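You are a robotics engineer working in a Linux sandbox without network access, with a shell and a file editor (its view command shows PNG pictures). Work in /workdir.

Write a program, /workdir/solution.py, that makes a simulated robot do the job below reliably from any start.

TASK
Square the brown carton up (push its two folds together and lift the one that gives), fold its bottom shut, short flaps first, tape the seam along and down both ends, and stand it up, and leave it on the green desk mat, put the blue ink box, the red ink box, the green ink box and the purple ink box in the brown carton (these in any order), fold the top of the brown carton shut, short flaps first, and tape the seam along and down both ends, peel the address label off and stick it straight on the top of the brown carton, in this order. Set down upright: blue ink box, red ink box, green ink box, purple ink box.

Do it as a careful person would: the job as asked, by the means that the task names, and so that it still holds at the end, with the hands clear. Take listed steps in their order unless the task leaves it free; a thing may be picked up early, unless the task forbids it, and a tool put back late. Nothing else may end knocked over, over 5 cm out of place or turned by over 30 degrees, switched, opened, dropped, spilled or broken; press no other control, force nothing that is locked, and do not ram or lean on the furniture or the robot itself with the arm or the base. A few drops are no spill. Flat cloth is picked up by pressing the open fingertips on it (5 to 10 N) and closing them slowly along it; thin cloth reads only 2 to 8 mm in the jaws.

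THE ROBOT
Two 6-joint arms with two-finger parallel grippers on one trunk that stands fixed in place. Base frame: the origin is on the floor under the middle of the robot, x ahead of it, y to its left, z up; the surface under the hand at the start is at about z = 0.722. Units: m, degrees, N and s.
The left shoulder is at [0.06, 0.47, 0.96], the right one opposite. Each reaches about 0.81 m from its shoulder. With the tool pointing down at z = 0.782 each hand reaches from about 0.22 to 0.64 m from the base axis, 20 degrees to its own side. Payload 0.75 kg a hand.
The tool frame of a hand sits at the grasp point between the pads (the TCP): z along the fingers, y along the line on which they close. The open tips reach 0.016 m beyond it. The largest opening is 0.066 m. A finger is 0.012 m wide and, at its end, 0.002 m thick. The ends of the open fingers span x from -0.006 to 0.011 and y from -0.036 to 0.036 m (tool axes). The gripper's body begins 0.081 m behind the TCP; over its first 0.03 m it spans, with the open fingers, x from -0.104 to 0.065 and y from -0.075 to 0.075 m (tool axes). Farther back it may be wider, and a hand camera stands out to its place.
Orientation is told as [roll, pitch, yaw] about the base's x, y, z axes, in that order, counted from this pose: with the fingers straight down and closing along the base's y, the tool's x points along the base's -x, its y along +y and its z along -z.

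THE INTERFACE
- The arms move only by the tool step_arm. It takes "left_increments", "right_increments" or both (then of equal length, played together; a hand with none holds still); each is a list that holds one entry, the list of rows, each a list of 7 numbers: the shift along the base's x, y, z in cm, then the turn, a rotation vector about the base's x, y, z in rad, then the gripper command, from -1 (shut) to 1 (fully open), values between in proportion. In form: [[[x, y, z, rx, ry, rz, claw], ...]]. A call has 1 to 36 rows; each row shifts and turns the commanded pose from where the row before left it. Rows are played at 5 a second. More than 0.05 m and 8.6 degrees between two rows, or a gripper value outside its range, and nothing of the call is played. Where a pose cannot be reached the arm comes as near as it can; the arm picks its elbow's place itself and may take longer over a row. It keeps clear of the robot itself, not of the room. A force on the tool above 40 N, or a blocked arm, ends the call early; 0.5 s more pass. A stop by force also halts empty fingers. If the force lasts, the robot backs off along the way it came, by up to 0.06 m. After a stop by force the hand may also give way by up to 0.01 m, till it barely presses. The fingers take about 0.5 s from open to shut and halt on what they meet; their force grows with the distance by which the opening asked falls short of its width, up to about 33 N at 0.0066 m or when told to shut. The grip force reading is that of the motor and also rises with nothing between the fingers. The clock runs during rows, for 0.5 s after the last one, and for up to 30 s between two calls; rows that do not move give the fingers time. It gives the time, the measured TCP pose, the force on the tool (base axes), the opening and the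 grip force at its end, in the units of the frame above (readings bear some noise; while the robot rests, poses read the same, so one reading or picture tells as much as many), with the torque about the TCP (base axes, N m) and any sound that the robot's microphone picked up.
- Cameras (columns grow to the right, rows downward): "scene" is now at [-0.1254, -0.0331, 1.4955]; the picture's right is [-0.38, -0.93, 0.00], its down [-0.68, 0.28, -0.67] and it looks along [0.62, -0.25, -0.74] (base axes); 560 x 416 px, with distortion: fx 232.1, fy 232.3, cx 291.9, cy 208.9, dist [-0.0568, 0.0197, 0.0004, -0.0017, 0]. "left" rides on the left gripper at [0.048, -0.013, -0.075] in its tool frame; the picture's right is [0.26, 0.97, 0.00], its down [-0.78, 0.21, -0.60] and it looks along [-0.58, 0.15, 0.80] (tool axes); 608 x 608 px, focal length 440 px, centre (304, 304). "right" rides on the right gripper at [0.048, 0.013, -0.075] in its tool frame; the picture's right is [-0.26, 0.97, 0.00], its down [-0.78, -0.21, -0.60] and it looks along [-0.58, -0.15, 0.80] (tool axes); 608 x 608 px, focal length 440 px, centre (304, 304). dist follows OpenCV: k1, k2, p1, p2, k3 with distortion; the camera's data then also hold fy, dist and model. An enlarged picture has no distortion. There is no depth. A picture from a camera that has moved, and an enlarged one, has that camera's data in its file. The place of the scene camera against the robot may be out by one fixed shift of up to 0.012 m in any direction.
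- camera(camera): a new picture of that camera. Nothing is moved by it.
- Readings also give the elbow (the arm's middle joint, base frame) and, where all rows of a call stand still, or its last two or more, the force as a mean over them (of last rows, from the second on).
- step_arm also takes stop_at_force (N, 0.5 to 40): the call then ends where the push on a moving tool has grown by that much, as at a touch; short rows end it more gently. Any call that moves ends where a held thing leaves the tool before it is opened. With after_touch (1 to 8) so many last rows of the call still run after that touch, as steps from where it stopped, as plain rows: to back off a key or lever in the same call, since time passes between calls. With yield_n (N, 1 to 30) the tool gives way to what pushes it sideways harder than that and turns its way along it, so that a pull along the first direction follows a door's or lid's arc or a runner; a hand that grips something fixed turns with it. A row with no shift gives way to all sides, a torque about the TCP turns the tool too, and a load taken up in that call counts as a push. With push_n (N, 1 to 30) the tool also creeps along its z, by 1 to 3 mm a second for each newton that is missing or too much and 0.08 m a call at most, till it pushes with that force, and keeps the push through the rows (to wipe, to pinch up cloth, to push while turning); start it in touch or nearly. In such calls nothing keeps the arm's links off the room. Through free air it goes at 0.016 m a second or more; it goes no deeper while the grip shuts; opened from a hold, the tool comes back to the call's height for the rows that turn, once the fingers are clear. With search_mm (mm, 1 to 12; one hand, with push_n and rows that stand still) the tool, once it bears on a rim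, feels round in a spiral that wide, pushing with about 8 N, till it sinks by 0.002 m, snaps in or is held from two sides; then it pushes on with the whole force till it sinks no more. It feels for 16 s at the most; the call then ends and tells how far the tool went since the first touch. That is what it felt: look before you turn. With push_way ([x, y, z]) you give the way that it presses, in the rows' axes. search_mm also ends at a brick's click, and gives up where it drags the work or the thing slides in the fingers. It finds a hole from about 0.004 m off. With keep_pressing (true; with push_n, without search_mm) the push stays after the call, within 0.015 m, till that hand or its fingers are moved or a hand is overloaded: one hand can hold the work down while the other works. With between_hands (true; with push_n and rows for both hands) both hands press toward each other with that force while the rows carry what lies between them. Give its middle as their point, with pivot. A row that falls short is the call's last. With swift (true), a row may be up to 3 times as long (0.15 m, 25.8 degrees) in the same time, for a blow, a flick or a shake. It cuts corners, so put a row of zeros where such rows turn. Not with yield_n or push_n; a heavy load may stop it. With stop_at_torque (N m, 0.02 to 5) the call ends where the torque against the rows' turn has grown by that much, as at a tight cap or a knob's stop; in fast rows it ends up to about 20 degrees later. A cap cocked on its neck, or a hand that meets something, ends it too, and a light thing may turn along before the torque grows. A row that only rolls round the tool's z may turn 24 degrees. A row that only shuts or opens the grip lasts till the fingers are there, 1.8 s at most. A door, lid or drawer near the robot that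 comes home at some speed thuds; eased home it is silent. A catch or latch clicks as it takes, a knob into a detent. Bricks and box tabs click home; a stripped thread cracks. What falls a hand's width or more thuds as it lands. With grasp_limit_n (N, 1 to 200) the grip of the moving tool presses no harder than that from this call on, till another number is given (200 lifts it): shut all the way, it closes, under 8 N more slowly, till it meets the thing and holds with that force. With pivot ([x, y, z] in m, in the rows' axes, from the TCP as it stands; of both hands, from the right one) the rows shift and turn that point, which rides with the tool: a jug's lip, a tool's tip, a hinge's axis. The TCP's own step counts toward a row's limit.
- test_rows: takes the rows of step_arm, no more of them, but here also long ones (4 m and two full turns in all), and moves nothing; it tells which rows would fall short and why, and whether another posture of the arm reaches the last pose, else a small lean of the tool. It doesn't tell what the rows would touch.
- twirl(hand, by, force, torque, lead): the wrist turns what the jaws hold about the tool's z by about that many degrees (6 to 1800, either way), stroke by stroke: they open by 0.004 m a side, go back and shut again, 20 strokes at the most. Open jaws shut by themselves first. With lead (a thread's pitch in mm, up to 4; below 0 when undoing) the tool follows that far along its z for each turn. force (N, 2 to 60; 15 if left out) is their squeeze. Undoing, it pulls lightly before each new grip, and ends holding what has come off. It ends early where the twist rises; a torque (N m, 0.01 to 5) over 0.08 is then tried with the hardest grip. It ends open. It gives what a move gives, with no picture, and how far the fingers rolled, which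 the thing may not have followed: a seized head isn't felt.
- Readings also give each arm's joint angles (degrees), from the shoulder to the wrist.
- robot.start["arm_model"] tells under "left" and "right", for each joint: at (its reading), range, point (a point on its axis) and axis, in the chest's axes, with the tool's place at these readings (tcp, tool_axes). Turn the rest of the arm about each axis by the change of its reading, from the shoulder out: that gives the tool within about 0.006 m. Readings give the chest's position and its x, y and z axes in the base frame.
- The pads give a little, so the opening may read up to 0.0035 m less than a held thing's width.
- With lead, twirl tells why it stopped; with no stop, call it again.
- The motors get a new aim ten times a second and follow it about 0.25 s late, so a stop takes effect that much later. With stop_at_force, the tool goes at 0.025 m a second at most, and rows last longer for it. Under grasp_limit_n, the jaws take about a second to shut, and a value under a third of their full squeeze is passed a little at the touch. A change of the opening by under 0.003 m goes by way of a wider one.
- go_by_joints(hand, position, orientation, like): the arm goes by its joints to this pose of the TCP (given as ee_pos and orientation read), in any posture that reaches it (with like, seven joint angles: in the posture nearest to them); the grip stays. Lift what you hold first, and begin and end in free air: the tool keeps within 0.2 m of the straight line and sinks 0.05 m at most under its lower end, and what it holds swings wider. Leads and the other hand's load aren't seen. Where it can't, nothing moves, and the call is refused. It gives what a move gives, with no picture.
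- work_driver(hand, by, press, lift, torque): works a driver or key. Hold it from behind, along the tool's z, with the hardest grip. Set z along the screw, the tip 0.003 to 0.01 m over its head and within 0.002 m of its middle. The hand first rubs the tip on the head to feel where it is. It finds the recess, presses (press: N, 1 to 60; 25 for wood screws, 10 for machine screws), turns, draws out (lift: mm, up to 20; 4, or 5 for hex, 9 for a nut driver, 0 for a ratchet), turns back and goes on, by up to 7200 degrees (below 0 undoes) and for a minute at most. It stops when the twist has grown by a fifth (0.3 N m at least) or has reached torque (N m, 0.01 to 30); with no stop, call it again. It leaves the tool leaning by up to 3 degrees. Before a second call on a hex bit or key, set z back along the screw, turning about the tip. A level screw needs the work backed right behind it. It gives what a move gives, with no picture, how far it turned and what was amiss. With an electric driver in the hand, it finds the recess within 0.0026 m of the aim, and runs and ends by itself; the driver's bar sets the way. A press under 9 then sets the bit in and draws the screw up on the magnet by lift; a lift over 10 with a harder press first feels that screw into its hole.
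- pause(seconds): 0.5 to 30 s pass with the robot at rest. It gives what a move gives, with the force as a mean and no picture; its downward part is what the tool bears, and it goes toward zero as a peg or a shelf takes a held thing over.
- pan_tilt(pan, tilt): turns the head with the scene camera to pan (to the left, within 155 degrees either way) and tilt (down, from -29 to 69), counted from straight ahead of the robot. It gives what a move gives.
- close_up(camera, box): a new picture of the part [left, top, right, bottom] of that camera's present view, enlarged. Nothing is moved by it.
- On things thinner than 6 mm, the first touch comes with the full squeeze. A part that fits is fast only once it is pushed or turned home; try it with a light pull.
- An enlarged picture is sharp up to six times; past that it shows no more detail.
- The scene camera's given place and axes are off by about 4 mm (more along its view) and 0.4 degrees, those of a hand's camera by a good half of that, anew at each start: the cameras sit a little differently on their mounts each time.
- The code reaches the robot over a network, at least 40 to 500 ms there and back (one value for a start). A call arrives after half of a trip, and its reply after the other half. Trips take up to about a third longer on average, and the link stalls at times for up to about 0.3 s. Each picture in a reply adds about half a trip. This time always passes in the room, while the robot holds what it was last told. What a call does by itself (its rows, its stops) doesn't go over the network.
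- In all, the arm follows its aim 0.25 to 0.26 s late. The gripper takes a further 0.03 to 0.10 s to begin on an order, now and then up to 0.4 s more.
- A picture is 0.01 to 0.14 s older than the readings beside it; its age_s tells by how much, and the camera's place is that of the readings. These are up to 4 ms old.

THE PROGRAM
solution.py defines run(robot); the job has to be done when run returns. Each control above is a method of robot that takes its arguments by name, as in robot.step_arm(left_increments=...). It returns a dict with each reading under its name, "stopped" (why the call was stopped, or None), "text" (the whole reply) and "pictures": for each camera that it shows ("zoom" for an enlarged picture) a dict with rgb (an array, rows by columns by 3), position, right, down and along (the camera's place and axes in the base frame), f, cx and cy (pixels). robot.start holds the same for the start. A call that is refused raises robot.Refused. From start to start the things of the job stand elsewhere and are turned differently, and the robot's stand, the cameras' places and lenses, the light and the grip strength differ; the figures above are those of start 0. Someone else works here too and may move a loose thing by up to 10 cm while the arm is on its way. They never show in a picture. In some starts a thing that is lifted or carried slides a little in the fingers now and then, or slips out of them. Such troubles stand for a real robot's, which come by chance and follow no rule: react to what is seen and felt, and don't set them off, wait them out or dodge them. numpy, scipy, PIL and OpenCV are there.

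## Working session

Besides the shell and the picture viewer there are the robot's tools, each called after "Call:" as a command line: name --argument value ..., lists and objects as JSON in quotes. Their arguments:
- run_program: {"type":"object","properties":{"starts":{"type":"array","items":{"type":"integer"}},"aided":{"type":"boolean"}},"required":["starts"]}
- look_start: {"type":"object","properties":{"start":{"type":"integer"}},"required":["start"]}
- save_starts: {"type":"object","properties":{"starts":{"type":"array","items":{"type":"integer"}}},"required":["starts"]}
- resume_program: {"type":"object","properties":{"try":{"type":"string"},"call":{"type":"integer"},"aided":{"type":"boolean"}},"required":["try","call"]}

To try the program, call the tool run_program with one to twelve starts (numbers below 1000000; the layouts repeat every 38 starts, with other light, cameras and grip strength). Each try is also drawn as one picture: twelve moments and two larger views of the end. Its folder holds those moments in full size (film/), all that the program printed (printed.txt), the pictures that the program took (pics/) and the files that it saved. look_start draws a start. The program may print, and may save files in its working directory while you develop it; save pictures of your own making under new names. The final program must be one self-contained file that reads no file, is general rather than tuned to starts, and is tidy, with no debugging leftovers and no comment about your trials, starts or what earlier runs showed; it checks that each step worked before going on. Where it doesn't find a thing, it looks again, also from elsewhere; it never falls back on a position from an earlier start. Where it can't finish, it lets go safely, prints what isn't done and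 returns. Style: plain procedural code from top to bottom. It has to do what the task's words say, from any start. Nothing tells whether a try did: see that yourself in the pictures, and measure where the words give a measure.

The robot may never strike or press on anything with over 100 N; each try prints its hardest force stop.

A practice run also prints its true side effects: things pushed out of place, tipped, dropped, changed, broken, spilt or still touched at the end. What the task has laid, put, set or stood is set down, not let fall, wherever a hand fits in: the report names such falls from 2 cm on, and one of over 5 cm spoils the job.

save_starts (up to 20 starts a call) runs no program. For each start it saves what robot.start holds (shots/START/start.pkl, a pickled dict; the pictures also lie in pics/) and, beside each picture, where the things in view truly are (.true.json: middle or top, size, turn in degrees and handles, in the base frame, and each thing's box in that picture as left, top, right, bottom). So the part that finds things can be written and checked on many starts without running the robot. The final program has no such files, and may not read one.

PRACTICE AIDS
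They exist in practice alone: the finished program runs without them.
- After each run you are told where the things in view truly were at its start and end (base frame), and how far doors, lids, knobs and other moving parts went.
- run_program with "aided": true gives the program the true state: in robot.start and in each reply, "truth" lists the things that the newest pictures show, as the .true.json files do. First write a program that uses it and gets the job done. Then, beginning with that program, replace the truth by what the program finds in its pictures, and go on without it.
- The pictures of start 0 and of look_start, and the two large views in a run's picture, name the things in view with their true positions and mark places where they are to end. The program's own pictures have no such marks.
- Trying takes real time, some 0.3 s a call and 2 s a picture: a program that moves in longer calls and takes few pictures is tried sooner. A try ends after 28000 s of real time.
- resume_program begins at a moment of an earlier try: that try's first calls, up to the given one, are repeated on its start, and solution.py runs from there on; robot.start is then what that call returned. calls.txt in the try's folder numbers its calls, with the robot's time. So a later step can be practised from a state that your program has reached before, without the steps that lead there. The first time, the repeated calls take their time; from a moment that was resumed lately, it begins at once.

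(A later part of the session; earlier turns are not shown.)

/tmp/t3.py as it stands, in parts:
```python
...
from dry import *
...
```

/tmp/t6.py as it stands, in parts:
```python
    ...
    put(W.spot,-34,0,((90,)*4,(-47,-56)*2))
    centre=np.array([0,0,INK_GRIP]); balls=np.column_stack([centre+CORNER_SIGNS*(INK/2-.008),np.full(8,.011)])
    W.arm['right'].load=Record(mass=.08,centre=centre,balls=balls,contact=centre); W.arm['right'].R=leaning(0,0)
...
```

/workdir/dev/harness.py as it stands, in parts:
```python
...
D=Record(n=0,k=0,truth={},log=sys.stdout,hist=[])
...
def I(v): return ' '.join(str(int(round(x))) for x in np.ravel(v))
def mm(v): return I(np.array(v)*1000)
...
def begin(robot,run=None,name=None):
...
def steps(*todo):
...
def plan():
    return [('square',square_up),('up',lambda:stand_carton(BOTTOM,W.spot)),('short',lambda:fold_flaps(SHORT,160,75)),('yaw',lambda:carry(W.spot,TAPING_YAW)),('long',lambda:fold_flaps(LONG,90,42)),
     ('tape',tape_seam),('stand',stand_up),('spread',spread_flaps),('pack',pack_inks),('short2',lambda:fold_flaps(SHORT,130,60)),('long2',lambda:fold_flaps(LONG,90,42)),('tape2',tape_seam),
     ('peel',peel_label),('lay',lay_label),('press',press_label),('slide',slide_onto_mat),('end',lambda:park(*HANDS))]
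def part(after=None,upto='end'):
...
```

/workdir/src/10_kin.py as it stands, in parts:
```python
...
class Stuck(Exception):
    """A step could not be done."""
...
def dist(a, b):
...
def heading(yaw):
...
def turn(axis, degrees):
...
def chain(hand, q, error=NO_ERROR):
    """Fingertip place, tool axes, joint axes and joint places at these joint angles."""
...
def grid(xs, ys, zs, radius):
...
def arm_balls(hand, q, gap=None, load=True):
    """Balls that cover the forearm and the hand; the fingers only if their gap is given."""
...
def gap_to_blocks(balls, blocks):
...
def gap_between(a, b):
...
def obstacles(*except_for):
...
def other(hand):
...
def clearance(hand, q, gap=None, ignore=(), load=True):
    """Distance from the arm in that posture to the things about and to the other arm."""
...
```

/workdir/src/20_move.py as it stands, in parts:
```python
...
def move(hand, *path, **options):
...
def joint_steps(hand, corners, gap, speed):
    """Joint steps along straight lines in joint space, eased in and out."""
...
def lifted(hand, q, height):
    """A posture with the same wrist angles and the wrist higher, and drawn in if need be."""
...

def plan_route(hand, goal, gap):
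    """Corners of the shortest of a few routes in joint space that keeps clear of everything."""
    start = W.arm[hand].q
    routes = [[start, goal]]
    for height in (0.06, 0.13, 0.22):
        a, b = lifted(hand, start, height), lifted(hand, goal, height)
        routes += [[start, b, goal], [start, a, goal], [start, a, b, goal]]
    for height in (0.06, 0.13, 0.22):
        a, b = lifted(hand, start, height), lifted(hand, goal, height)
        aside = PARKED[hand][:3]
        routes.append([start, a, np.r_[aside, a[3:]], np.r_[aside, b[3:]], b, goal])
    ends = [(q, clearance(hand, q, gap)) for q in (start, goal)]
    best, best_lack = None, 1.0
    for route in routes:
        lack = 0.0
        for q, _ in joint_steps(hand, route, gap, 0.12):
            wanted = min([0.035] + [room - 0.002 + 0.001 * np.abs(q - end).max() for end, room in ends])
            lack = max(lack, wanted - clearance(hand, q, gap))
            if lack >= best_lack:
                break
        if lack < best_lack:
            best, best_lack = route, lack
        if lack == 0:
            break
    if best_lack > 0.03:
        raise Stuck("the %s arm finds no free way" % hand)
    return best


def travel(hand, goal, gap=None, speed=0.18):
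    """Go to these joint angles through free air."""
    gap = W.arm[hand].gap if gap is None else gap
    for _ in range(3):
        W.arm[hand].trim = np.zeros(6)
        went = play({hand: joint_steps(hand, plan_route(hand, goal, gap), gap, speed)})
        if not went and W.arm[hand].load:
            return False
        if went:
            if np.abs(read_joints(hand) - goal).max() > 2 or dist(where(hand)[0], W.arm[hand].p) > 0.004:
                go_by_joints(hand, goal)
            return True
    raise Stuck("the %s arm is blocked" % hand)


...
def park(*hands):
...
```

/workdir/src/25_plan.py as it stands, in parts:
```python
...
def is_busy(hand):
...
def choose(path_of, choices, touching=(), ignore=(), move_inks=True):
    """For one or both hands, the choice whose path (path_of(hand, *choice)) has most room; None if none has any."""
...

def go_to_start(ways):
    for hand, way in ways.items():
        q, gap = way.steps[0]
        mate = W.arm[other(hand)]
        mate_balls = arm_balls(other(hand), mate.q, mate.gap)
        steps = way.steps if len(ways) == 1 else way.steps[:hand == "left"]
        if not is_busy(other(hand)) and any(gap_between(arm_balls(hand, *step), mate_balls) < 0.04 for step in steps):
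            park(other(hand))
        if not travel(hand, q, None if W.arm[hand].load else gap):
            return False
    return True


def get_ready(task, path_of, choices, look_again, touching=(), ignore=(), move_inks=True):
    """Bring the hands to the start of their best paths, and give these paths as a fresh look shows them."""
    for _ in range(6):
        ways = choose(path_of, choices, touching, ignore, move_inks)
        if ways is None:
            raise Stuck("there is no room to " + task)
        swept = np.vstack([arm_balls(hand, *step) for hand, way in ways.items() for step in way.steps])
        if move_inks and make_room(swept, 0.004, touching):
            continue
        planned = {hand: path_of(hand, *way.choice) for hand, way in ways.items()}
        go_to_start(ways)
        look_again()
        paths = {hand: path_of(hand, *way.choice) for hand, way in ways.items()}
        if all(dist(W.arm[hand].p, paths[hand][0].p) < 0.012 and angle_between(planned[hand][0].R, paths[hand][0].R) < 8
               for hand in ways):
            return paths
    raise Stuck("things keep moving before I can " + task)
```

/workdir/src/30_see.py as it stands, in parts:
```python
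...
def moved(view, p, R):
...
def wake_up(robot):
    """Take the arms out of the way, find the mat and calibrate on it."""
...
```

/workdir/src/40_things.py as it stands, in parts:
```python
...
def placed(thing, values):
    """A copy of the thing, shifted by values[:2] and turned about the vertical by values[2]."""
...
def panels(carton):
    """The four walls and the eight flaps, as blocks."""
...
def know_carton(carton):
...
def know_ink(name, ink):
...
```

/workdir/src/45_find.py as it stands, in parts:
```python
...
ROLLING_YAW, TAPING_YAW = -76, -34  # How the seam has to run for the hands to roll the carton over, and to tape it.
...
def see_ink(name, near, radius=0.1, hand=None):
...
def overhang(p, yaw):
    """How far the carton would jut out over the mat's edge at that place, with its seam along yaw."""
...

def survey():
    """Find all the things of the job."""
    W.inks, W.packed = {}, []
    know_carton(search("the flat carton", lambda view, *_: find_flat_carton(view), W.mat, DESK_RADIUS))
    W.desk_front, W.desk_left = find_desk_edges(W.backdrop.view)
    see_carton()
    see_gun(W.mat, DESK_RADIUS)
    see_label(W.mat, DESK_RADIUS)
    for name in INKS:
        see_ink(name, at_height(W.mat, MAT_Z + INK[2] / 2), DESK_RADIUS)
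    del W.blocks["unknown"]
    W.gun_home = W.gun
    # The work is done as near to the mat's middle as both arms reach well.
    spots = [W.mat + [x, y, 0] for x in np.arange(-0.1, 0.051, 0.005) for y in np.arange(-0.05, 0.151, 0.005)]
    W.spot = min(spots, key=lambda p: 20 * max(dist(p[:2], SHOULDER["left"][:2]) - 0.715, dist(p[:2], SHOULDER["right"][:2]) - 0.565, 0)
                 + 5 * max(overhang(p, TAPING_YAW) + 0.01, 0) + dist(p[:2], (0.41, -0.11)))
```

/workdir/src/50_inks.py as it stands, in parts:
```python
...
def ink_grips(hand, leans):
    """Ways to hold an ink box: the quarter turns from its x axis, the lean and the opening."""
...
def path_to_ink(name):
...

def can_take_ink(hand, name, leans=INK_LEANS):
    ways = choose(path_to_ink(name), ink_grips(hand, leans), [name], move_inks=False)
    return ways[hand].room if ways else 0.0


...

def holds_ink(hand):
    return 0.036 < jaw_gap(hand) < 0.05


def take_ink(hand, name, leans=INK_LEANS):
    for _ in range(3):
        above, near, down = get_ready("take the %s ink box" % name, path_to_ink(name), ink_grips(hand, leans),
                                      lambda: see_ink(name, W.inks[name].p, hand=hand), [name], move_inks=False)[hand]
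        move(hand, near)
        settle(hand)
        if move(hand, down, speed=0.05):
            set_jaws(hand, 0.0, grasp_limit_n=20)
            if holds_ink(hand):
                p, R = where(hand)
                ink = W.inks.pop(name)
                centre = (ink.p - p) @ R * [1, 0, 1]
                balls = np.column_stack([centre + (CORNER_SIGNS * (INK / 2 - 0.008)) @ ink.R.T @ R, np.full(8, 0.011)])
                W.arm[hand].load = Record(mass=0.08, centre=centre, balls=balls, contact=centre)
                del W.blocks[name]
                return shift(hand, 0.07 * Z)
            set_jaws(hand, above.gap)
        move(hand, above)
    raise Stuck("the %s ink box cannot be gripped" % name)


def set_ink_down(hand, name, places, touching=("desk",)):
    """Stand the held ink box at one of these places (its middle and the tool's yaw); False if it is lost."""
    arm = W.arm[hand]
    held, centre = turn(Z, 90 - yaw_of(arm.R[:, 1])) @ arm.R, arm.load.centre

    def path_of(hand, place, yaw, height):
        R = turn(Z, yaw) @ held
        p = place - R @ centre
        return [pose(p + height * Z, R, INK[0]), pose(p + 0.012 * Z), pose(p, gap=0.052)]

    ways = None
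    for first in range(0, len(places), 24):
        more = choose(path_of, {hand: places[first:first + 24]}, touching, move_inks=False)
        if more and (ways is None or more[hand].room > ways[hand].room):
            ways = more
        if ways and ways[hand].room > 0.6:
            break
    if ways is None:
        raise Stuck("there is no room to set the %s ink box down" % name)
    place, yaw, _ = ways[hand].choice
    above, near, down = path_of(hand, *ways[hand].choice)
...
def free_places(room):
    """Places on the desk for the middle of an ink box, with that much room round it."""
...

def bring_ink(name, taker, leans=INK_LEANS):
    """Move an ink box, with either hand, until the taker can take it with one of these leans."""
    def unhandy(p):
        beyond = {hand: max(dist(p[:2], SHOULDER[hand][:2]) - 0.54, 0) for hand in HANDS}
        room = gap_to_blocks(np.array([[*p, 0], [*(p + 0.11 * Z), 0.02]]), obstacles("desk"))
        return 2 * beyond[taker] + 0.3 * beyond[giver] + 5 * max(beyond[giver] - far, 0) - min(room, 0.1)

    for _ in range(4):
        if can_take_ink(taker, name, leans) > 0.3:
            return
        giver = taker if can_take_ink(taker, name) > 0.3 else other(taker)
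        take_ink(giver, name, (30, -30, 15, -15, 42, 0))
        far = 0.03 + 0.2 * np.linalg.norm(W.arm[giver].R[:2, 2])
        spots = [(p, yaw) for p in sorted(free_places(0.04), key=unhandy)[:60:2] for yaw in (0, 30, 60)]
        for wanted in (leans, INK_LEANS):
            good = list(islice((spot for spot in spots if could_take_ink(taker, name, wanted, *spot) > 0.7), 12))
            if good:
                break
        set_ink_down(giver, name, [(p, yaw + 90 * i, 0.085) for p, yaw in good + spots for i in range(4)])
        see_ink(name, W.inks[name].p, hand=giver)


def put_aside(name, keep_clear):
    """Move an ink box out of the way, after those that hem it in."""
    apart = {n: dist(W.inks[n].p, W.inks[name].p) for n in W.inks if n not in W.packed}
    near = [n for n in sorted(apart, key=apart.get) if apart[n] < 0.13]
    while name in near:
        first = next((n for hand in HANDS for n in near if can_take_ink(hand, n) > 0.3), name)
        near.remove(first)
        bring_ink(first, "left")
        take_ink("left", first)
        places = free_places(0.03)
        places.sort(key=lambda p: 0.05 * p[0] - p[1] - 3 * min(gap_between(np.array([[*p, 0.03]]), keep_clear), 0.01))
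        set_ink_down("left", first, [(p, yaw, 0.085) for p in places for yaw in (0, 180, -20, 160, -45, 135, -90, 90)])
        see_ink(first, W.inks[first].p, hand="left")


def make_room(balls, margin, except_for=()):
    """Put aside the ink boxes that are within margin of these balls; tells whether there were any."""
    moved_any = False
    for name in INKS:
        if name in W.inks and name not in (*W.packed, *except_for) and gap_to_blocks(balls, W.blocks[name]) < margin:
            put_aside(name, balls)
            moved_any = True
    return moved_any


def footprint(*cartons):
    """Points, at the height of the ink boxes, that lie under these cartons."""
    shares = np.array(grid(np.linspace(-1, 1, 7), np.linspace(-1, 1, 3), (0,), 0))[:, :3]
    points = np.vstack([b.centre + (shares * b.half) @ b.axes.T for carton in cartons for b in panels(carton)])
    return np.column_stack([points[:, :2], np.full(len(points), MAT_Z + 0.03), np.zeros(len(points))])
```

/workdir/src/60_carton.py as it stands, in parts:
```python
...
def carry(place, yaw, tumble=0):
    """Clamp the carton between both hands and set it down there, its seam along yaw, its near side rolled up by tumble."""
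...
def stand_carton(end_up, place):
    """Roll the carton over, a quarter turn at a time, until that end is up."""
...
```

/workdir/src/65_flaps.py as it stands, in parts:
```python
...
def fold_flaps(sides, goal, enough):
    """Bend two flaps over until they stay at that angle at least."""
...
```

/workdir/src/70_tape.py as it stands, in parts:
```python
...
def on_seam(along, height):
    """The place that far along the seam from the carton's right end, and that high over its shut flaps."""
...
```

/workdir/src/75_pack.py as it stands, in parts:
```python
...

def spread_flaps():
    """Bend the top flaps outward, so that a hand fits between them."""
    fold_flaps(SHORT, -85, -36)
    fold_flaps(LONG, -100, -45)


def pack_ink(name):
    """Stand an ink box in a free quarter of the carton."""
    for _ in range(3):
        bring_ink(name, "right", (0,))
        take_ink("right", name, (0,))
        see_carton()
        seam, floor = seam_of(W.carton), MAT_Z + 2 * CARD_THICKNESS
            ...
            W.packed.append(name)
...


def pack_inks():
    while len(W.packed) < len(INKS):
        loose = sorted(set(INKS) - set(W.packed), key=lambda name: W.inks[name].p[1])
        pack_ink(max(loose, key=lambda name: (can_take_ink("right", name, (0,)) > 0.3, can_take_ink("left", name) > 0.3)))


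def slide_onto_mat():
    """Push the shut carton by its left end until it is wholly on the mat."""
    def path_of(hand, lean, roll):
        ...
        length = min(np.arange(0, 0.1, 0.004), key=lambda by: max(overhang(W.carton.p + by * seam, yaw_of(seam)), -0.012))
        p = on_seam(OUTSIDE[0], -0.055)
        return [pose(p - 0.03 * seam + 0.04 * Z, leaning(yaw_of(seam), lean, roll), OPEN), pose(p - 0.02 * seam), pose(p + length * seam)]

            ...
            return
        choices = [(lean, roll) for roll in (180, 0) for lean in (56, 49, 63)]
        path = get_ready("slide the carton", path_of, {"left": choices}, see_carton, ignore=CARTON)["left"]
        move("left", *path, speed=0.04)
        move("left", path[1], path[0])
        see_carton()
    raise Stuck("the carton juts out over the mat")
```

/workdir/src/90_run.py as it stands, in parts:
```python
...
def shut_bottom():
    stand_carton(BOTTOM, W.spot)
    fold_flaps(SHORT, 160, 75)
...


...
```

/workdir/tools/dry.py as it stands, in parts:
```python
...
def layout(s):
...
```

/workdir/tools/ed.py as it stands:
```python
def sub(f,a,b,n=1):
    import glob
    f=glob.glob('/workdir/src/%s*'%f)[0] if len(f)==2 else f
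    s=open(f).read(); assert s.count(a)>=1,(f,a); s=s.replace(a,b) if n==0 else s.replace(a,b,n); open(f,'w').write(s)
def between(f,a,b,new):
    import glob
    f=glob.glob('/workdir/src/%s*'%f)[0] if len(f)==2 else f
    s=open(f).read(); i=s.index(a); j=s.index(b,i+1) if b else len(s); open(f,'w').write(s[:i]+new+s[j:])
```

```bash
cd /workdir && PYTHONPATH=tools python3 - <<'E'
from ed import *
sub('50','(CORNER_SIGNS * (INK / 2 - 0.008))','0.0125 * CORNER_SIGNS')
sub('50','def set_ink_down(hand, name, places, touching=("desk",)):','def set_ink_down(hand, name, places):')
sub('50','places[first:first + 24]}, touching, move_inks=False)','places[first:first + 24]}, move_inks=False)')
sub('/tmp/t6.py','CORNER_SIGNS*(INK/2-.008)','CORNER_SIGNS*.0125')
E
python3 /tmp/t6.py | sed 's/([0-9]* -[0-9]* [0-9]*,/(/g'; python3 tools/dry.py 8 -v 2>&1 | cut -c1-200 | sed -n '/== tape$/,$p'
```

```text
8 [ 0.38  -0.12   0.722]
0 choose set_ink_down r(56,0.17) r0.50 0s
   why r (56,0.17)(1, 3)0.5 (-124,0.17)limit (-34,0.17)walls-0.5 (146,0.17)walls-0.5
0 choose set_ink_down r(56,0.17) r0.50 0s
   why r (56,0.17)(1, 3)0.5 (-124,0.17)J60.6 (-34,0.17)walls-0.5 (146,0.17)walls-0.5
0 choose set_ink_down r(56,0.17) r0.90 0s
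0 choose set_ink_down r(56,0.17) r0.90 0s
14 [ 0.41  -0.11   0.722]
0 choose set_ink_down r(56,0.17) r0.50 0s
   why r (56,0.17)(1, 3)0.5 (-124,0.17)limit (-34,0.17)walls-0.5 (146,0.17)walls-0.5
0 choose set_ink_down r(-124,0.17) r0.82 0s
0 choose set_ink_down r(56,0.17) r0.90 0s
0 choose set_ink_down r(56,0.17) r0.90 0s
34 [ 0.46  -0.12   0.722]
0 choose set_ink_down r(56,0.17) r0.50 0s
   why r (56,0.17)(1, 3)0.5 (-124,0.17)J60.3 (-34,0.17)walls-0.5 (146,0.17)walls-0.5
0 choose set_ink_down r(56,0.17) r0.30 0s
   why r (56,0.17)elbow0.3 (-124,0.17)elbow0.3 (-34,0.17)walls-0.5 (146,0.17)walls-0.5
0 choose set_ink_down r(56,0.17) r0.90 0s
0 choose set_ink_down r(56,0.17) r0.90 0s
== tape
208 choose carry l(63,0,0.024) r1.00 r(56,-40,0.024) r1.00 1s
224 choose carry l(63,0,0.012) r1.00 r(56,-10,0.012) r1.00 1s
238 choose carry l(70,0,0.012) r1.00 r(56,-10,0.012) r1.00 1s
255 choose drag_carton r(1,0,0) r1.00 0s
== stand
264 choose bend_flaps l(15,-20,1) r1.00 r(0,0,1) r1.00 1s
285 choose bend_flaps l(0,48,1) r1.00 r(0,20,-1) r1.00 0s
== spread
306 choose path_to_ink r(2,15,0.066) r0.64 0s
312 choose set_ink_down r(293 -374 753,90,0.085) r1.00 0s
317 choose path_to_ink r(0,0,0.066) r1.00 0s
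322 choose set_ink_down r(361 -75 760,56,0.17) r0.41 0s
327 choose path_to_ink l(2,15,0.066) r1.00 0s
332 choose set_ink_down l(260 76 751,270,0.085) r0.94 0s
337 choose path_to_ink r(2,0,0.066) r0.76 0s
343 choose set_ink_down r(429 -121 760,-124,0.17) r0.64 0s
349 choose path_to_ink r(2,42,0.055) r0.74 0s
355 choose set_ink_down r(293 -374 753,90,0.085) r1.00 0s
360 choose path_to_ink r(0,0,0.066) r1.00 0s
365 choose set_ink_down r(331 -119 760,56,0.17) r0.90 0s
370 choose path_to_ink r(1,42,0.066) r0.40 0s
375 choose set_ink_down r(293 -374 753,90,0.085) r1.00 0s
381 choose path_to_ink r(0,0,0.066) r1.00 0s
386 choose set_ink_down r(399 -165 760,56,0.17) r0.90 0s
== pack
392 choose bend_flaps l(35,0,-1) r1.00 r(12,-20,-1) r1.00 1s
== short2
421 choose bend_flaps l(50,20,1) r1.00 r(50,20,-1) r1.00 1s
== long2
447 choose hold_flaps_shut l(50,0) r1.00 0s
451 choose path_to_gun r(0,5) r1.00 0s
457 choose lay_tape r(-5,55) r1.00 0s
473 choose hold_carton_down l(0.11,70,58) r1.00 0s
484 choose put_gun_back r(0,7) r0.95 0s
489 choose is_taped r(25,10,0) r1.00 0s
== tape2
492 choose peel_label l(66,-90,0) r1.00 0s
== peel
499 choose lay_label l(66) r1.00 0s
== lay
506 choose press_label r(25,130,180) r0.45 0s
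== press
== slide
== end
8 1439 square220 up33 short72 yaw37 long50 tape154 stand156 spread116 pack245 short257 long256 tape2146 peel22 lay12 press62 slide0 end1
```

```bash
cd /workdir && (python3 tools/dry.py $(seq 0 2 37) > /tmp/d0.txt 2>&1 & python3 tools/dry.py $(seq 1 2 37) > /tmp/d1.txt 2>&1; wait); sort -n /tmp/d0.txt /tmp/d1.txt | grep -v FAIL | grep -v why | tr '\n' ';'; echo; grep -h -A1 FAIL /tmp/d0.txt /tmp/d1.txt | grep 'FAIL\|why' | cut -c1-230
```

```text
;;;;;;;;;;;;;;;;;0 1317;1 1320;3 1246;7 1336;8 1438;9 1369;12 1338;14 1273;22 1371;24 1353;27 1355;28 1335;31 1324;35 1315;36 1433;37 1311;
2 773 FAIL pack the right arm finds no free way pack_inks:56 pack_ink:39 bring_ink:119 set_ink_down:82 go_to_start:76 travel:266 plan_route:257 
4 970 FAIL pack there is no room to take the green ink box pack_inks:56 pack_ink:39 bring_ink:112 take_ink:42 get_ready:86 
    why l (0,30,0.066)(1, 3)-1.9 (1,30,0.066)reach (2,30,0.066)reach (3,30,0.066)label-0.2 (0,-30,0.066)reach (1,-30,0.066)label-0.4 (2,-30,0.066)(1, 3)-1.9 (3,-30,0.066)reach
6 811 FAIL pack the right arm finds no free way pack_inks:56 pack_ink:39 bring_ink:119 set_ink_down:82 go_to_start:76 travel:266 plan_route:257 
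10 752 FAIL pack the right arm finds no free way pack_inks:56 pack_ink:39 bring_ink:112 take_ink:42 get_ready:91 go_to_start:76 travel:266 plan_route:257 
16 820 FAIL pack the right arm finds no free way pack_inks:56 pack_ink:39 bring_ink:119 set_ink_down:82 go_to_start:76 travel:266 plan_route:257 
18 786 FAIL pack the right arm finds no free way pack_inks:56 pack_ink:39 bring_ink:119 set_ink_down:82 go_to_start:76 travel:266 plan_route:257 
20 846 FAIL pack the right arm finds no free way pack_inks:56 pack_ink:39 bring_ink:119 set_ink_down:82 go_to_start:76 travel:266 plan_route:257 
26 1369 FAIL slide the carton juts out over the mat slide_onto_mat:75 
    why l (56,180)deck-6.0 (49,180)deck-5.4 (63,180)deck-6.4 (56,0)deck-0.9 (49,0)deck0.3 (63,0)deck-2.5
30 848 FAIL pack the right arm finds no free way pack_inks:56 pack_ink:39 bring_ink:119 set_ink_down:82 go_to_start:76 travel:266 plan_route:257 
32 875 FAIL pack the right arm finds no free way pack_inks:56 pack_ink:39 bring_ink:119 set_ink_down:82 go_to_start:76 travel:266 plan_route:257 
34 818 FAIL pack the right arm finds no free way pack_inks:56 pack_ink:39 bring_ink:119 set_ink_down:82 go_to_start:76 travel:266 plan_route:257 
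5 881 FAIL pack the right arm finds no free way pack_inks:56 pack_ink:39 bring_ink:119 set_ink_down:82 go_to_start:76 travel:266 plan_route:257 
11 803 FAIL pack the right arm finds no free way pack_inks:56 pack_ink:39 bring_ink:119 set_ink_down:82 go_to_start:76 travel:266 plan_route:257 
13 762 FAIL pack the right arm finds no free way pack_inks:56 pack_ink:39 bring_ink:119 set_ink_down:82 go_to_start:76 travel:266 plan_route:257 
15 833 FAIL pack the right arm finds no free way pack_inks:56 pack_ink:39 bring_ink:119 set_ink_down:82 go_to_start:76 travel:266 plan_route:257 
17 719 FAIL pack the right arm finds no free way pack_inks:56 pack_ink:39 bring_ink:112 take_ink:42 get_ready:91 go_to_start:76 travel:266 plan_route:257 
19 684 FAIL pack the right arm finds no free way pack_inks:56 pack_ink:39 bring_ink:119 set_ink_down:82 go_to_start:76 travel:266 plan_route:257 
21 1395 FAIL slide the carton juts out over the mat slide_onto_mat:75 
    why l (56,180)deck-6.0 (49,180)deck-5.4 (63,180)deck-6.4 (56,0)deck-0.9 (49,0)deck0.3 (63,0)deck-2.5
23 894 FAIL pack the right arm finds no free way pack_inks:56 pack_ink:39 bring_ink:119 set_ink_down:82 go_to_start:76 travel:266 plan_route:257 
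25 141 FAIL short there is no room to bend the flaps fold_flaps:57 bend_flaps:32 get_ready:86 
    why l (50,0,1)reach (50,0,-1)reach (50,20,1)(1, 3)-1.4 (50,20,-1)(1, 3)-1.7 (50,-20,1)reach (50,-20,-1)reach (50,35,1)(1, 3)-1.9 (50,35,-1)(1, 3)-1.9    why r (50,0,1)(1, 3)0.3 (50,0,-1)(1, 3)0.3 (50,20,1)(1, 3)-1.4 (50,20,-1)
29 1356 FAIL slide there is no room to slide the carton slide_onto_mat:71 get_ready:86 
    why l (56,180)deck-2.2 (49,180)deck-1.5 (63,180)deck-2.0 (56,0)deck1.6 (49,0)wrist2.1 (63,0)deck0.5
33 764 FAIL pack the right arm finds no free way pack_inks:56 pack_ink:39 bring_ink:119 set_ink_down:82 go_to_start:76 travel:266 plan_route:257 
```

```bash
cd /workdir && cat > /tmp/t7.py <<'E'
import sys; sys.path.insert(0,'/workdir/tools')
from dry import *
pr=H.plan_route
def plan_route(hand,goal,gap):
    try: return pr(hand,goal,gap)
    except Stuck:
        s=W.arm[hand].q; print(I(s),'->',I(goal),mm(chain(hand,s)[0]),'->',mm(chain(hand,goal)[0]),'mate',I(W.arm[other(hand)].q))
        r=[s,lifted(hand,s,.22),lifted(hand,goal,.22),goal]; o=[]
        for q,_ in joint_steps(hand,r,gap,.3):
            b=arm_balls(hand,q,gap); m=W.arm[other(hand)]
            c=min([(gap_to_blocks(b,bl),str(n)) for n,bl in W.blocks.items()]+[(gap_between(b,arm_balls(other(hand),m.q,m.gap)),'arm')])
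            if c[0]<.02: o.append(f'{c[1]}:{c[0]*1000:.0f}@{I(100*chain(hand,q)[0])}')
        print('  ',*o[:12]); raise
H.plan_route=plan_route
for s in map(int,sys.argv[1:]):
    D.log=io.StringIO(); layout(s)
    try:
        for n,f in H.plan(): f()
    except Stuck as e: print(s,n,e)
E
python3 /tmp/t7.py 2 10 19 5
```

```text
73 38 80 -34 59 93 -> 45 -9 149 -50 28 91 314 2 832 -> 314 -328 849 mate 10 -20 95 0 95 0
   (0, 2):13@31 0 85 (0, 2):-4@31 -2 90
2 pack the right arm finds no free way
30 25 75 19 90 65 -> 73 51 56 -23 53 53 406 -186 953 -> 312 120 831 mate -55 40 61 37 44 -49
   arm:16@29 1 107 arm:6@30 4 103 arm:-15@30 6 99 arm:-54@31 8 95 arm:-24@31 10 90
10 pack the right arm finds no free way
77 37 87 -52 51 102 -> -9 5 140 -127 -56 45 308 18 832 -> 318 -366 848 mate -56 38 63 -155 -36 139
   (0, 2):17@31 1 85 (0, 2):-1@31 0 90 arm:11@31 -1 94 arm:17@31 -5 101 arm:16@31 -8 105 arm:10@32 -10 106 arm:-4@36 -11 107 arm:12@38 -13 108
19 pack the right arm finds no free way
76 51 54 -28 85 114 -> 5 -5 144 -136 -46 66 285 17 834 -> 290 -340 851 mate 10 -20 95 0 95 0
   (0, 2):7@28 1 86 (0, 2):-8@28 0 90
5 pack the right arm finds no free way
```

```bash
cd /workdir && PYTHONPATH=tools python3 - <<'E'
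from ed import *
between('45','    # The work is done as near','','''    W.spot = work_spot()
''')
sub('45','def survey','''def work_spot():
    """A place that both arms reach well: on the mat or, failing that, a short push along the seam from there."""
    on_mat = [p for p in W.mat + np.array(grid(np.arange(-0.03, 0.03, 0.002), np.arange(-0.1, 0.1, 0.004), (0,), 0))[:, :3]
              if overhang(p, TAPING_YAW) < -0.009]
    spots = [(p - push * heading(TAPING_YAW), push) for p in on_mat for push in np.arange(0, 0.12, 0.005)]

    def unhandy(p, push):
        beyond = max(dist(p[:2], SHOULDER["left"][:2]) - 0.728, dist(p[:2], SHOULDER["right"][:2]) - 0.562, 0)
        return 100 * beyond + 5 * push + dist(p[:2], (0.41, -0.12))

    return min(spots, key=lambda spot: unhandy(*spot))[0]


def survey''')
sub('90','stand_carton(BOTTOM, W.spot)','stand_carton(BOTTOM, np.array([min(W.spot[0], 0.44), max(W.spot[1], -0.12), MAT_Z]))')
sub('dev/harness.py','stand_carton(BOTTOM,W.spot)','stand_carton(BOTTOM,np.array([min(W.spot[0], 0.44), max(W.spot[1], -0.12), MAT_Z]))')
sub('75','on_seam(OUTSIDE[0], -0.055)','on_seam(OUTSIDE[0], -0.04)')
sub('75','for roll in (180, 0) for lean in (56, 49, 63)','for roll in (0, 180) for lean in (49, 56, 42, 35)')
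sub('75','    fold_flaps(SHORT, -85, -36)','    make_room(footprint(W.carton), 0.1)\n    fold_flaps(SHORT, -85, -36)')
between('20','def plan_route','def travel','''def plan_route(hand, goal, gap):
    """Corners of the shortest of a few routes in joint space that keeps clear of everything."""
    def lack_of(route, worst=1.0):
        lack = 0.0
        for q, _ in joint_steps(hand, route, gap, 0.12):
            wanted = min([0.035] + [room - 0.002 + 0.001 * np.abs(q - end).max() for end, room in ends])
            lack = max(lack, wanted - clearance(hand, q, gap))
            if lack >= worst:
                break
        return lack

    def best_of(routes):
        best, best_lack = None, 1.0
        for route in routes:
            lack = lack_of(route, best_lack)
            if lack < best_lack - 0.001:
                best, best_lack = route, lack
            if lack < 0.002:
                break
        return best, best_lack

    def above(q, height):
        swerves = [[swing, 0, bend, 0, 0, 0] for bend in (0, -12, 12) for swing in (0, 8, -8, 16, -16)]
        return best_of([q, np.clip(lifted(hand, q, height) + by, JOINT_LOW + 2, JOINT_HIGH - 2)] for by in swerves)[0][1]

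    def routes():
        yield [start, goal]
        for height in (0.06, 0.13, 0.22):
            a, b = above(start, height), above(goal, height)
            yield from ([start, b, goal], [start, a, goal], [start, a, b, goal])
        yield [start, a, np.r_[PARKED[hand][:3], a[3:]], np.r_[PARKED[hand][:3], b[3:]], b, goal]

    start = W.arm[hand].q
    ends = [(q, clearance(hand, q, gap)) for q in (start, goal)]
    route, lack = best_of(routes())
    if lack > 0.03:
        raise Stuck("the %s arm finds no free way" % hand)
    return route


''')
between('25','def go_to_start','def get_ready','''def go_to_start(ways):
    """Take the hands to where their ways begin; an idle hand makes way."""
    for hand, way in ways.items():
        q, gap = way.steps[0]
        mate = W.arm[other(hand)]
        in_the_way = gap_between(arm_balls(hand, q, gap), arm_balls(other(hand), mate.q, mate.gap)) < 0.04
        if not is_busy(other(hand)) and (len(ways) == 1 or hand == "left" and in_the_way):
            park(other(hand))
        if not travel(hand, q, None if W.arm[hand].load else gap):
            return False
    return True


''')
between('50','def put_aside','def footprint','''def put_aside(name, keep_clear):
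    """Move an ink box away from these balls, after those that hem it in; False if there is no better place."""
    def room_at(p):
        return gap_between(np.array([[*p, 0.03]]), keep_clear)

    def better_places():
        return sorted(free_places(0.03), key=lambda p: 0.05 * p[0] - p[1] - 3 * min(room_at(p), 0.01))

    if not any(room_at(p) > room_at(W.inks[name].p) + 0.02 for p in better_places()[:20]):
        return False
    apart = {n: dist(W.inks[n].p, W.inks[name].p) for n in W.inks if n not in W.packed}
    near = [n for n in sorted(apart, key=apart.get) if apart[n] < 0.13]
    while name in near:
        first = next((n for hand in HANDS for n in near if can_take_ink(hand, n) > 0.3), name)
        near.remove(first)
        bring_ink(first, "left")
        take_ink("left", first)
        set_ink_down("left", first, [(p, yaw, 0.085) for p in better_places() for yaw in (0, 180, -20, 160, -45, 135, -90, 90)])
        see_ink(first, W.inks[first].p, hand="left")
    return True


def make_room(balls, margin, except_for=()):
    """Put aside the ink boxes that are within margin of these balls; tells whether any was moved."""
    loose, balls = [name for name in INKS if name in W.inks and name not in (*W.packed, *except_for)], balls + [0, 0, 0, margin]
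    return any([gap_to_blocks(balls, W.blocks[name]) < 0 and put_aside(name, balls) for name in loose])


''')
E
cat > tools/dryall.sh <<'E'
cd /workdir; (python3 tools/dry.py $(seq 0 2 37) > /tmp/d0.txt 2>&1 & python3 tools/dry.py $(seq 1 2 37) > /tmp/d1.txt 2>&1; wait); sort -n /tmp/d0.txt /tmp/d1.txt | grep -v 'FAIL\|why' | grep . | tr '\n' ';'; echo; grep -h -A1 FAIL /tmp/d0.txt /tmp/d1.txt | grep 'FAIL\|why' | cut -c1-200 | head -${1:-24}; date
E
bash tools/dryall.sh
```

```text
0 1321;1 1290;2 1383;3 1288;5 1323;6 1262;7 1285;8 1381;9 1319;10 1399;12 1297;13 1392;14 1244;15 1483;16 1344;17 1308;18 1216;20 1343;21 1323;22 1348;23 1396;24 1334;26 1301;27 1327;28 1303;31 1307;32 1380;33 1274;35 1270;36 1394;37 1281;
4 1431 FAIL slide the carton juts out over the mat slide_onto_mat:76 
30 1325 FAIL slide the carton juts out over the mat slide_onto_mat:76 
34 1564 FAIL slide the carton juts out over the mat slide_onto_mat:76 
11 856 FAIL pack there is no room to take the green ink box pack_inks:57 pack_ink:41 take_ink:42 get_ready:86 
    why r (0,0,0.066)(0, 2)-0.9 (1,0,0.066)(0, 2)-1.7 (2,0,0.066)(0, 2)-1.7 (3,0,0.066)(0, 2)-1.7 (0,0,0.055)(0, 2)-0.9 (1,0,0.055)(0, 2)-1.7 (2,0,0.055)(0, 2)-1.7 (3,0,0.055)(0, 2)-1.7
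19 1346 FAIL slide the carton juts out over the mat slide_onto_mat:76 
25 199 FAIL yaw there is no room to turn the carton carry:165 get_ready:86 
    why l (56,0,0.012)wrist-0.3 (56,0,0.024)wrist-0.5 (49,0,0.012)wrist-0.1 (49,0,0.024)wrist0.1 (63,0,0.012)wrist0.9 (63,0,0.024)wrist0.7 (70,0,0.012)wrist2.1 (70,0,0.024)wrist1.9    why r (56,0,0.01
29 1377 FAIL slide the carton juts out over the mat slide_onto_mat:76 
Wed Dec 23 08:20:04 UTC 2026
```

```bash
cd /workdir && PYTHONPATH=tools python3 - <<'E'
from ed import *
between('90','    stand_carton(BOTTOM','    fold_flaps(LONG','''    place = np.array([min(W.spot[0], 0.44), max(W.spot[1], -0.12), MAT_Z])
    stand_carton(BOTTOM, place)
    fold_flaps(SHORT, 160, 75)
    carry(place, TAPING_YAW)
''')
sub('dev/harness.py','carry(W.spot,TAPING_YAW)','carry(np.array([min(W.spot[0], 0.44), max(W.spot[1], -0.12), MAT_Z]),TAPING_YAW)')
sub('75','''        move("left", path[1], path[0])
''','''        move("left", path[1], path[0])
        know_carton(placed(W.carton, [*(path[2].p - on_seam(OUTSIDE[0], 0))[:2], 0]))
''')
E
python3 tools/dry.py 11 -v 2>&1 | cut -c1-200 | sed -n '/== stand$/,$p'
```

```text
== stand
239 choose path_to_ink l(2,0,0.066) r1.00 0s
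245 choose set_ink_down None 0s
245 choose set_ink_down l(409 86 751,-20,0.085) r0.65 0s
250 choose bend_flaps l(15,-48,1) r0.87 r(0,0,-1) r1.00 0s
268 choose bend_flaps l(0,48,1) r1.00 r(0,20,1) r1.00 0s
== spread
289 choose path_to_ink l(0,15,0.066) r1.00 0s
295 choose set_ink_down None 0s
295 choose set_ink_down l(376 26 751,300,0.085) r0.88 0s
300 choose path_to_ink l(0,15,0.066) r0.88 0s
305 choose set_ink_down None 0s
305 choose set_ink_down l(376 26 751,300,0.085) r0.88 0s
310 choose path_to_ink l(0,15,0.066) r0.88 0s
315 choose set_ink_down None 0s
315 choose set_ink_down l(376 26 751,300,0.085) r0.88 0s
320 choose path_to_ink l(0,15,0.066) r0.88 0s
325 choose set_ink_down None 0s
325 choose set_ink_down l(376 26 751,300,0.085) r0.88 0s
330 choose path_to_ink None 0s
   why r (0,0,0.066)(0, 2)-0.9 (1,0,0.066)(0, 2)-1.7 (2,0,0.066)(0, 2)-1.7 (3,0,0.066)(0, 2)-1.7 (0,0,0.055)(0, 2)-0.9 (1,0,0.055)(0, 2)-1.7 (2,0,0.055)(0, 2)-1.7 (3,0,0.055)(0, 2)-1.7
11 850 FAIL pack there is no room to take the green ink box pack_inks:57 pack_ink:41 take_ink:42 get_ready:86
```

```bash
cd /workdir && PYTHONPATH=tools python3 - <<'E'
from ed import *
between('50','def can_take_ink','def holds_ink','''def can_take_ink(hand, name, leans=INK_LEANS, later=()):
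    """The room that the hand has to take the ink box, also when some blocks come later."""
    W.blocks["later"] = list(later)
    ways = choose(path_to_ink(name), ink_grips(hand, leans), [name], move_inks=False)
    del W.blocks["later"]
    return ways[hand].room if ways else 0.0


def could_take_ink(hand, name, leans, later, place, yaw):
    """The room that the hand would have to take the ink box if it stood there."""
    load, W.arm[hand].load = W.arm[hand].load, None
    know_ink(name, Record(p=place, R=turn(Z, yaw)))
    room = can_take_ink(hand, name, leans, later)
    W.arm[hand].load = load
    del W.inks[name], W.blocks[name]
    return room


''')
sub('50','def bring_ink(name, taker, leans=INK_LEANS):','def bring_ink(name, taker, leans=INK_LEANS, later=()):')
sub('50','if can_take_ink(taker, name, leans) > 0.3','if can_take_ink(taker, name, leans, later) > 0.3')
sub('50','for wanted in (leans, INK_LEANS):','for wanted in ((leans, later), (INK_LEANS, ())):')
sub('50','could_take_ink(taker, name, wanted, *spot)','could_take_ink(taker, name, *wanted, *spot)')
sub('50','''0.02]]), obstacles("desk"))
        return 2''','''0.02]]), obstacles("desk") + list(later) * (giver == taker))
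        return 2''')
between('75','def spread_flaps','def pack_ink','''def handiest_ink(names):
    names = sorted(names, key=lambda name: W.inks[name].p[1])
    return max(names, key=lambda name: (can_take_ink("right", name, (0,)) > 0.3, can_take_ink("left", name) > 0.3))


def spread_flaps():
    """Bend the top flaps outward, so that a hand fits between them; first move the ink boxes that they would cut off."""
    spread = Record(**{**vars(W.carton), "flaps": np.array([[90] * 4, [-55] * 4])})
    if W.spot[1] - W.mat[1] > 0.05:
        names = set(INKS)
        while names:
            name = handiest_ink(names)
            bring_ink(name, "right", (0,), panels(spread))
            names.remove(name)
    else:
        make_room(footprint(spread), 0.04)
    fold_flaps(SHORT, -85, -36)
    fold_flaps(LONG, -105, -50)


''')
between('75','        loose = sorted(set(INKS)','def slide_onto','''        pack_ink(handiest_ink(set(INKS) - set(W.packed)))


''')
E
bash tools/dryall.sh
```

```text
0 1369;1 1293;2 1385;3 1263;4 1410;5 1323;6 1263;7 1285;8 1422;9 1366;10 1404;11 1434;12 1309;13 1375;14 1248;15 1488;16 1338;17 1325;18 1215;19 1397;20 1350;21 1330;22 1416;23 1400;24 1329;26 1274;27 1331;28 1307;29 1443;30 1414;31 1393;32 1384;33 1309;34 1535;35 1332;36 1498;37 1287;
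25 726 FAIL pack there is no room to set the green ink box down pack_inks:69 pack_ink:60 set_ink_down:82 
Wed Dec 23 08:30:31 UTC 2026
```

```bash
cd /workdir && sed -i 's/- 0.562, 0)/- 0.552, 0)/' src/45_find.py && python3 tools/dry.py 25 34 11 | cut -c1-200
cat > solution.py <<'E'
import sys; sys.path.insert(0,'/workdir/dev')
from harness import *
def run(robot):
    P=begin(robot); D.tags={'tape','label','flaps'}
    steps(('cal',lambda:wake_up(P)),('survey',survey),*part())
E
```

```text
25 827 FAIL pack there is no room to set the blue ink box down pack_inks:69 pack_ink:60 set_ink_down:82 

34 1535
11 1438
```

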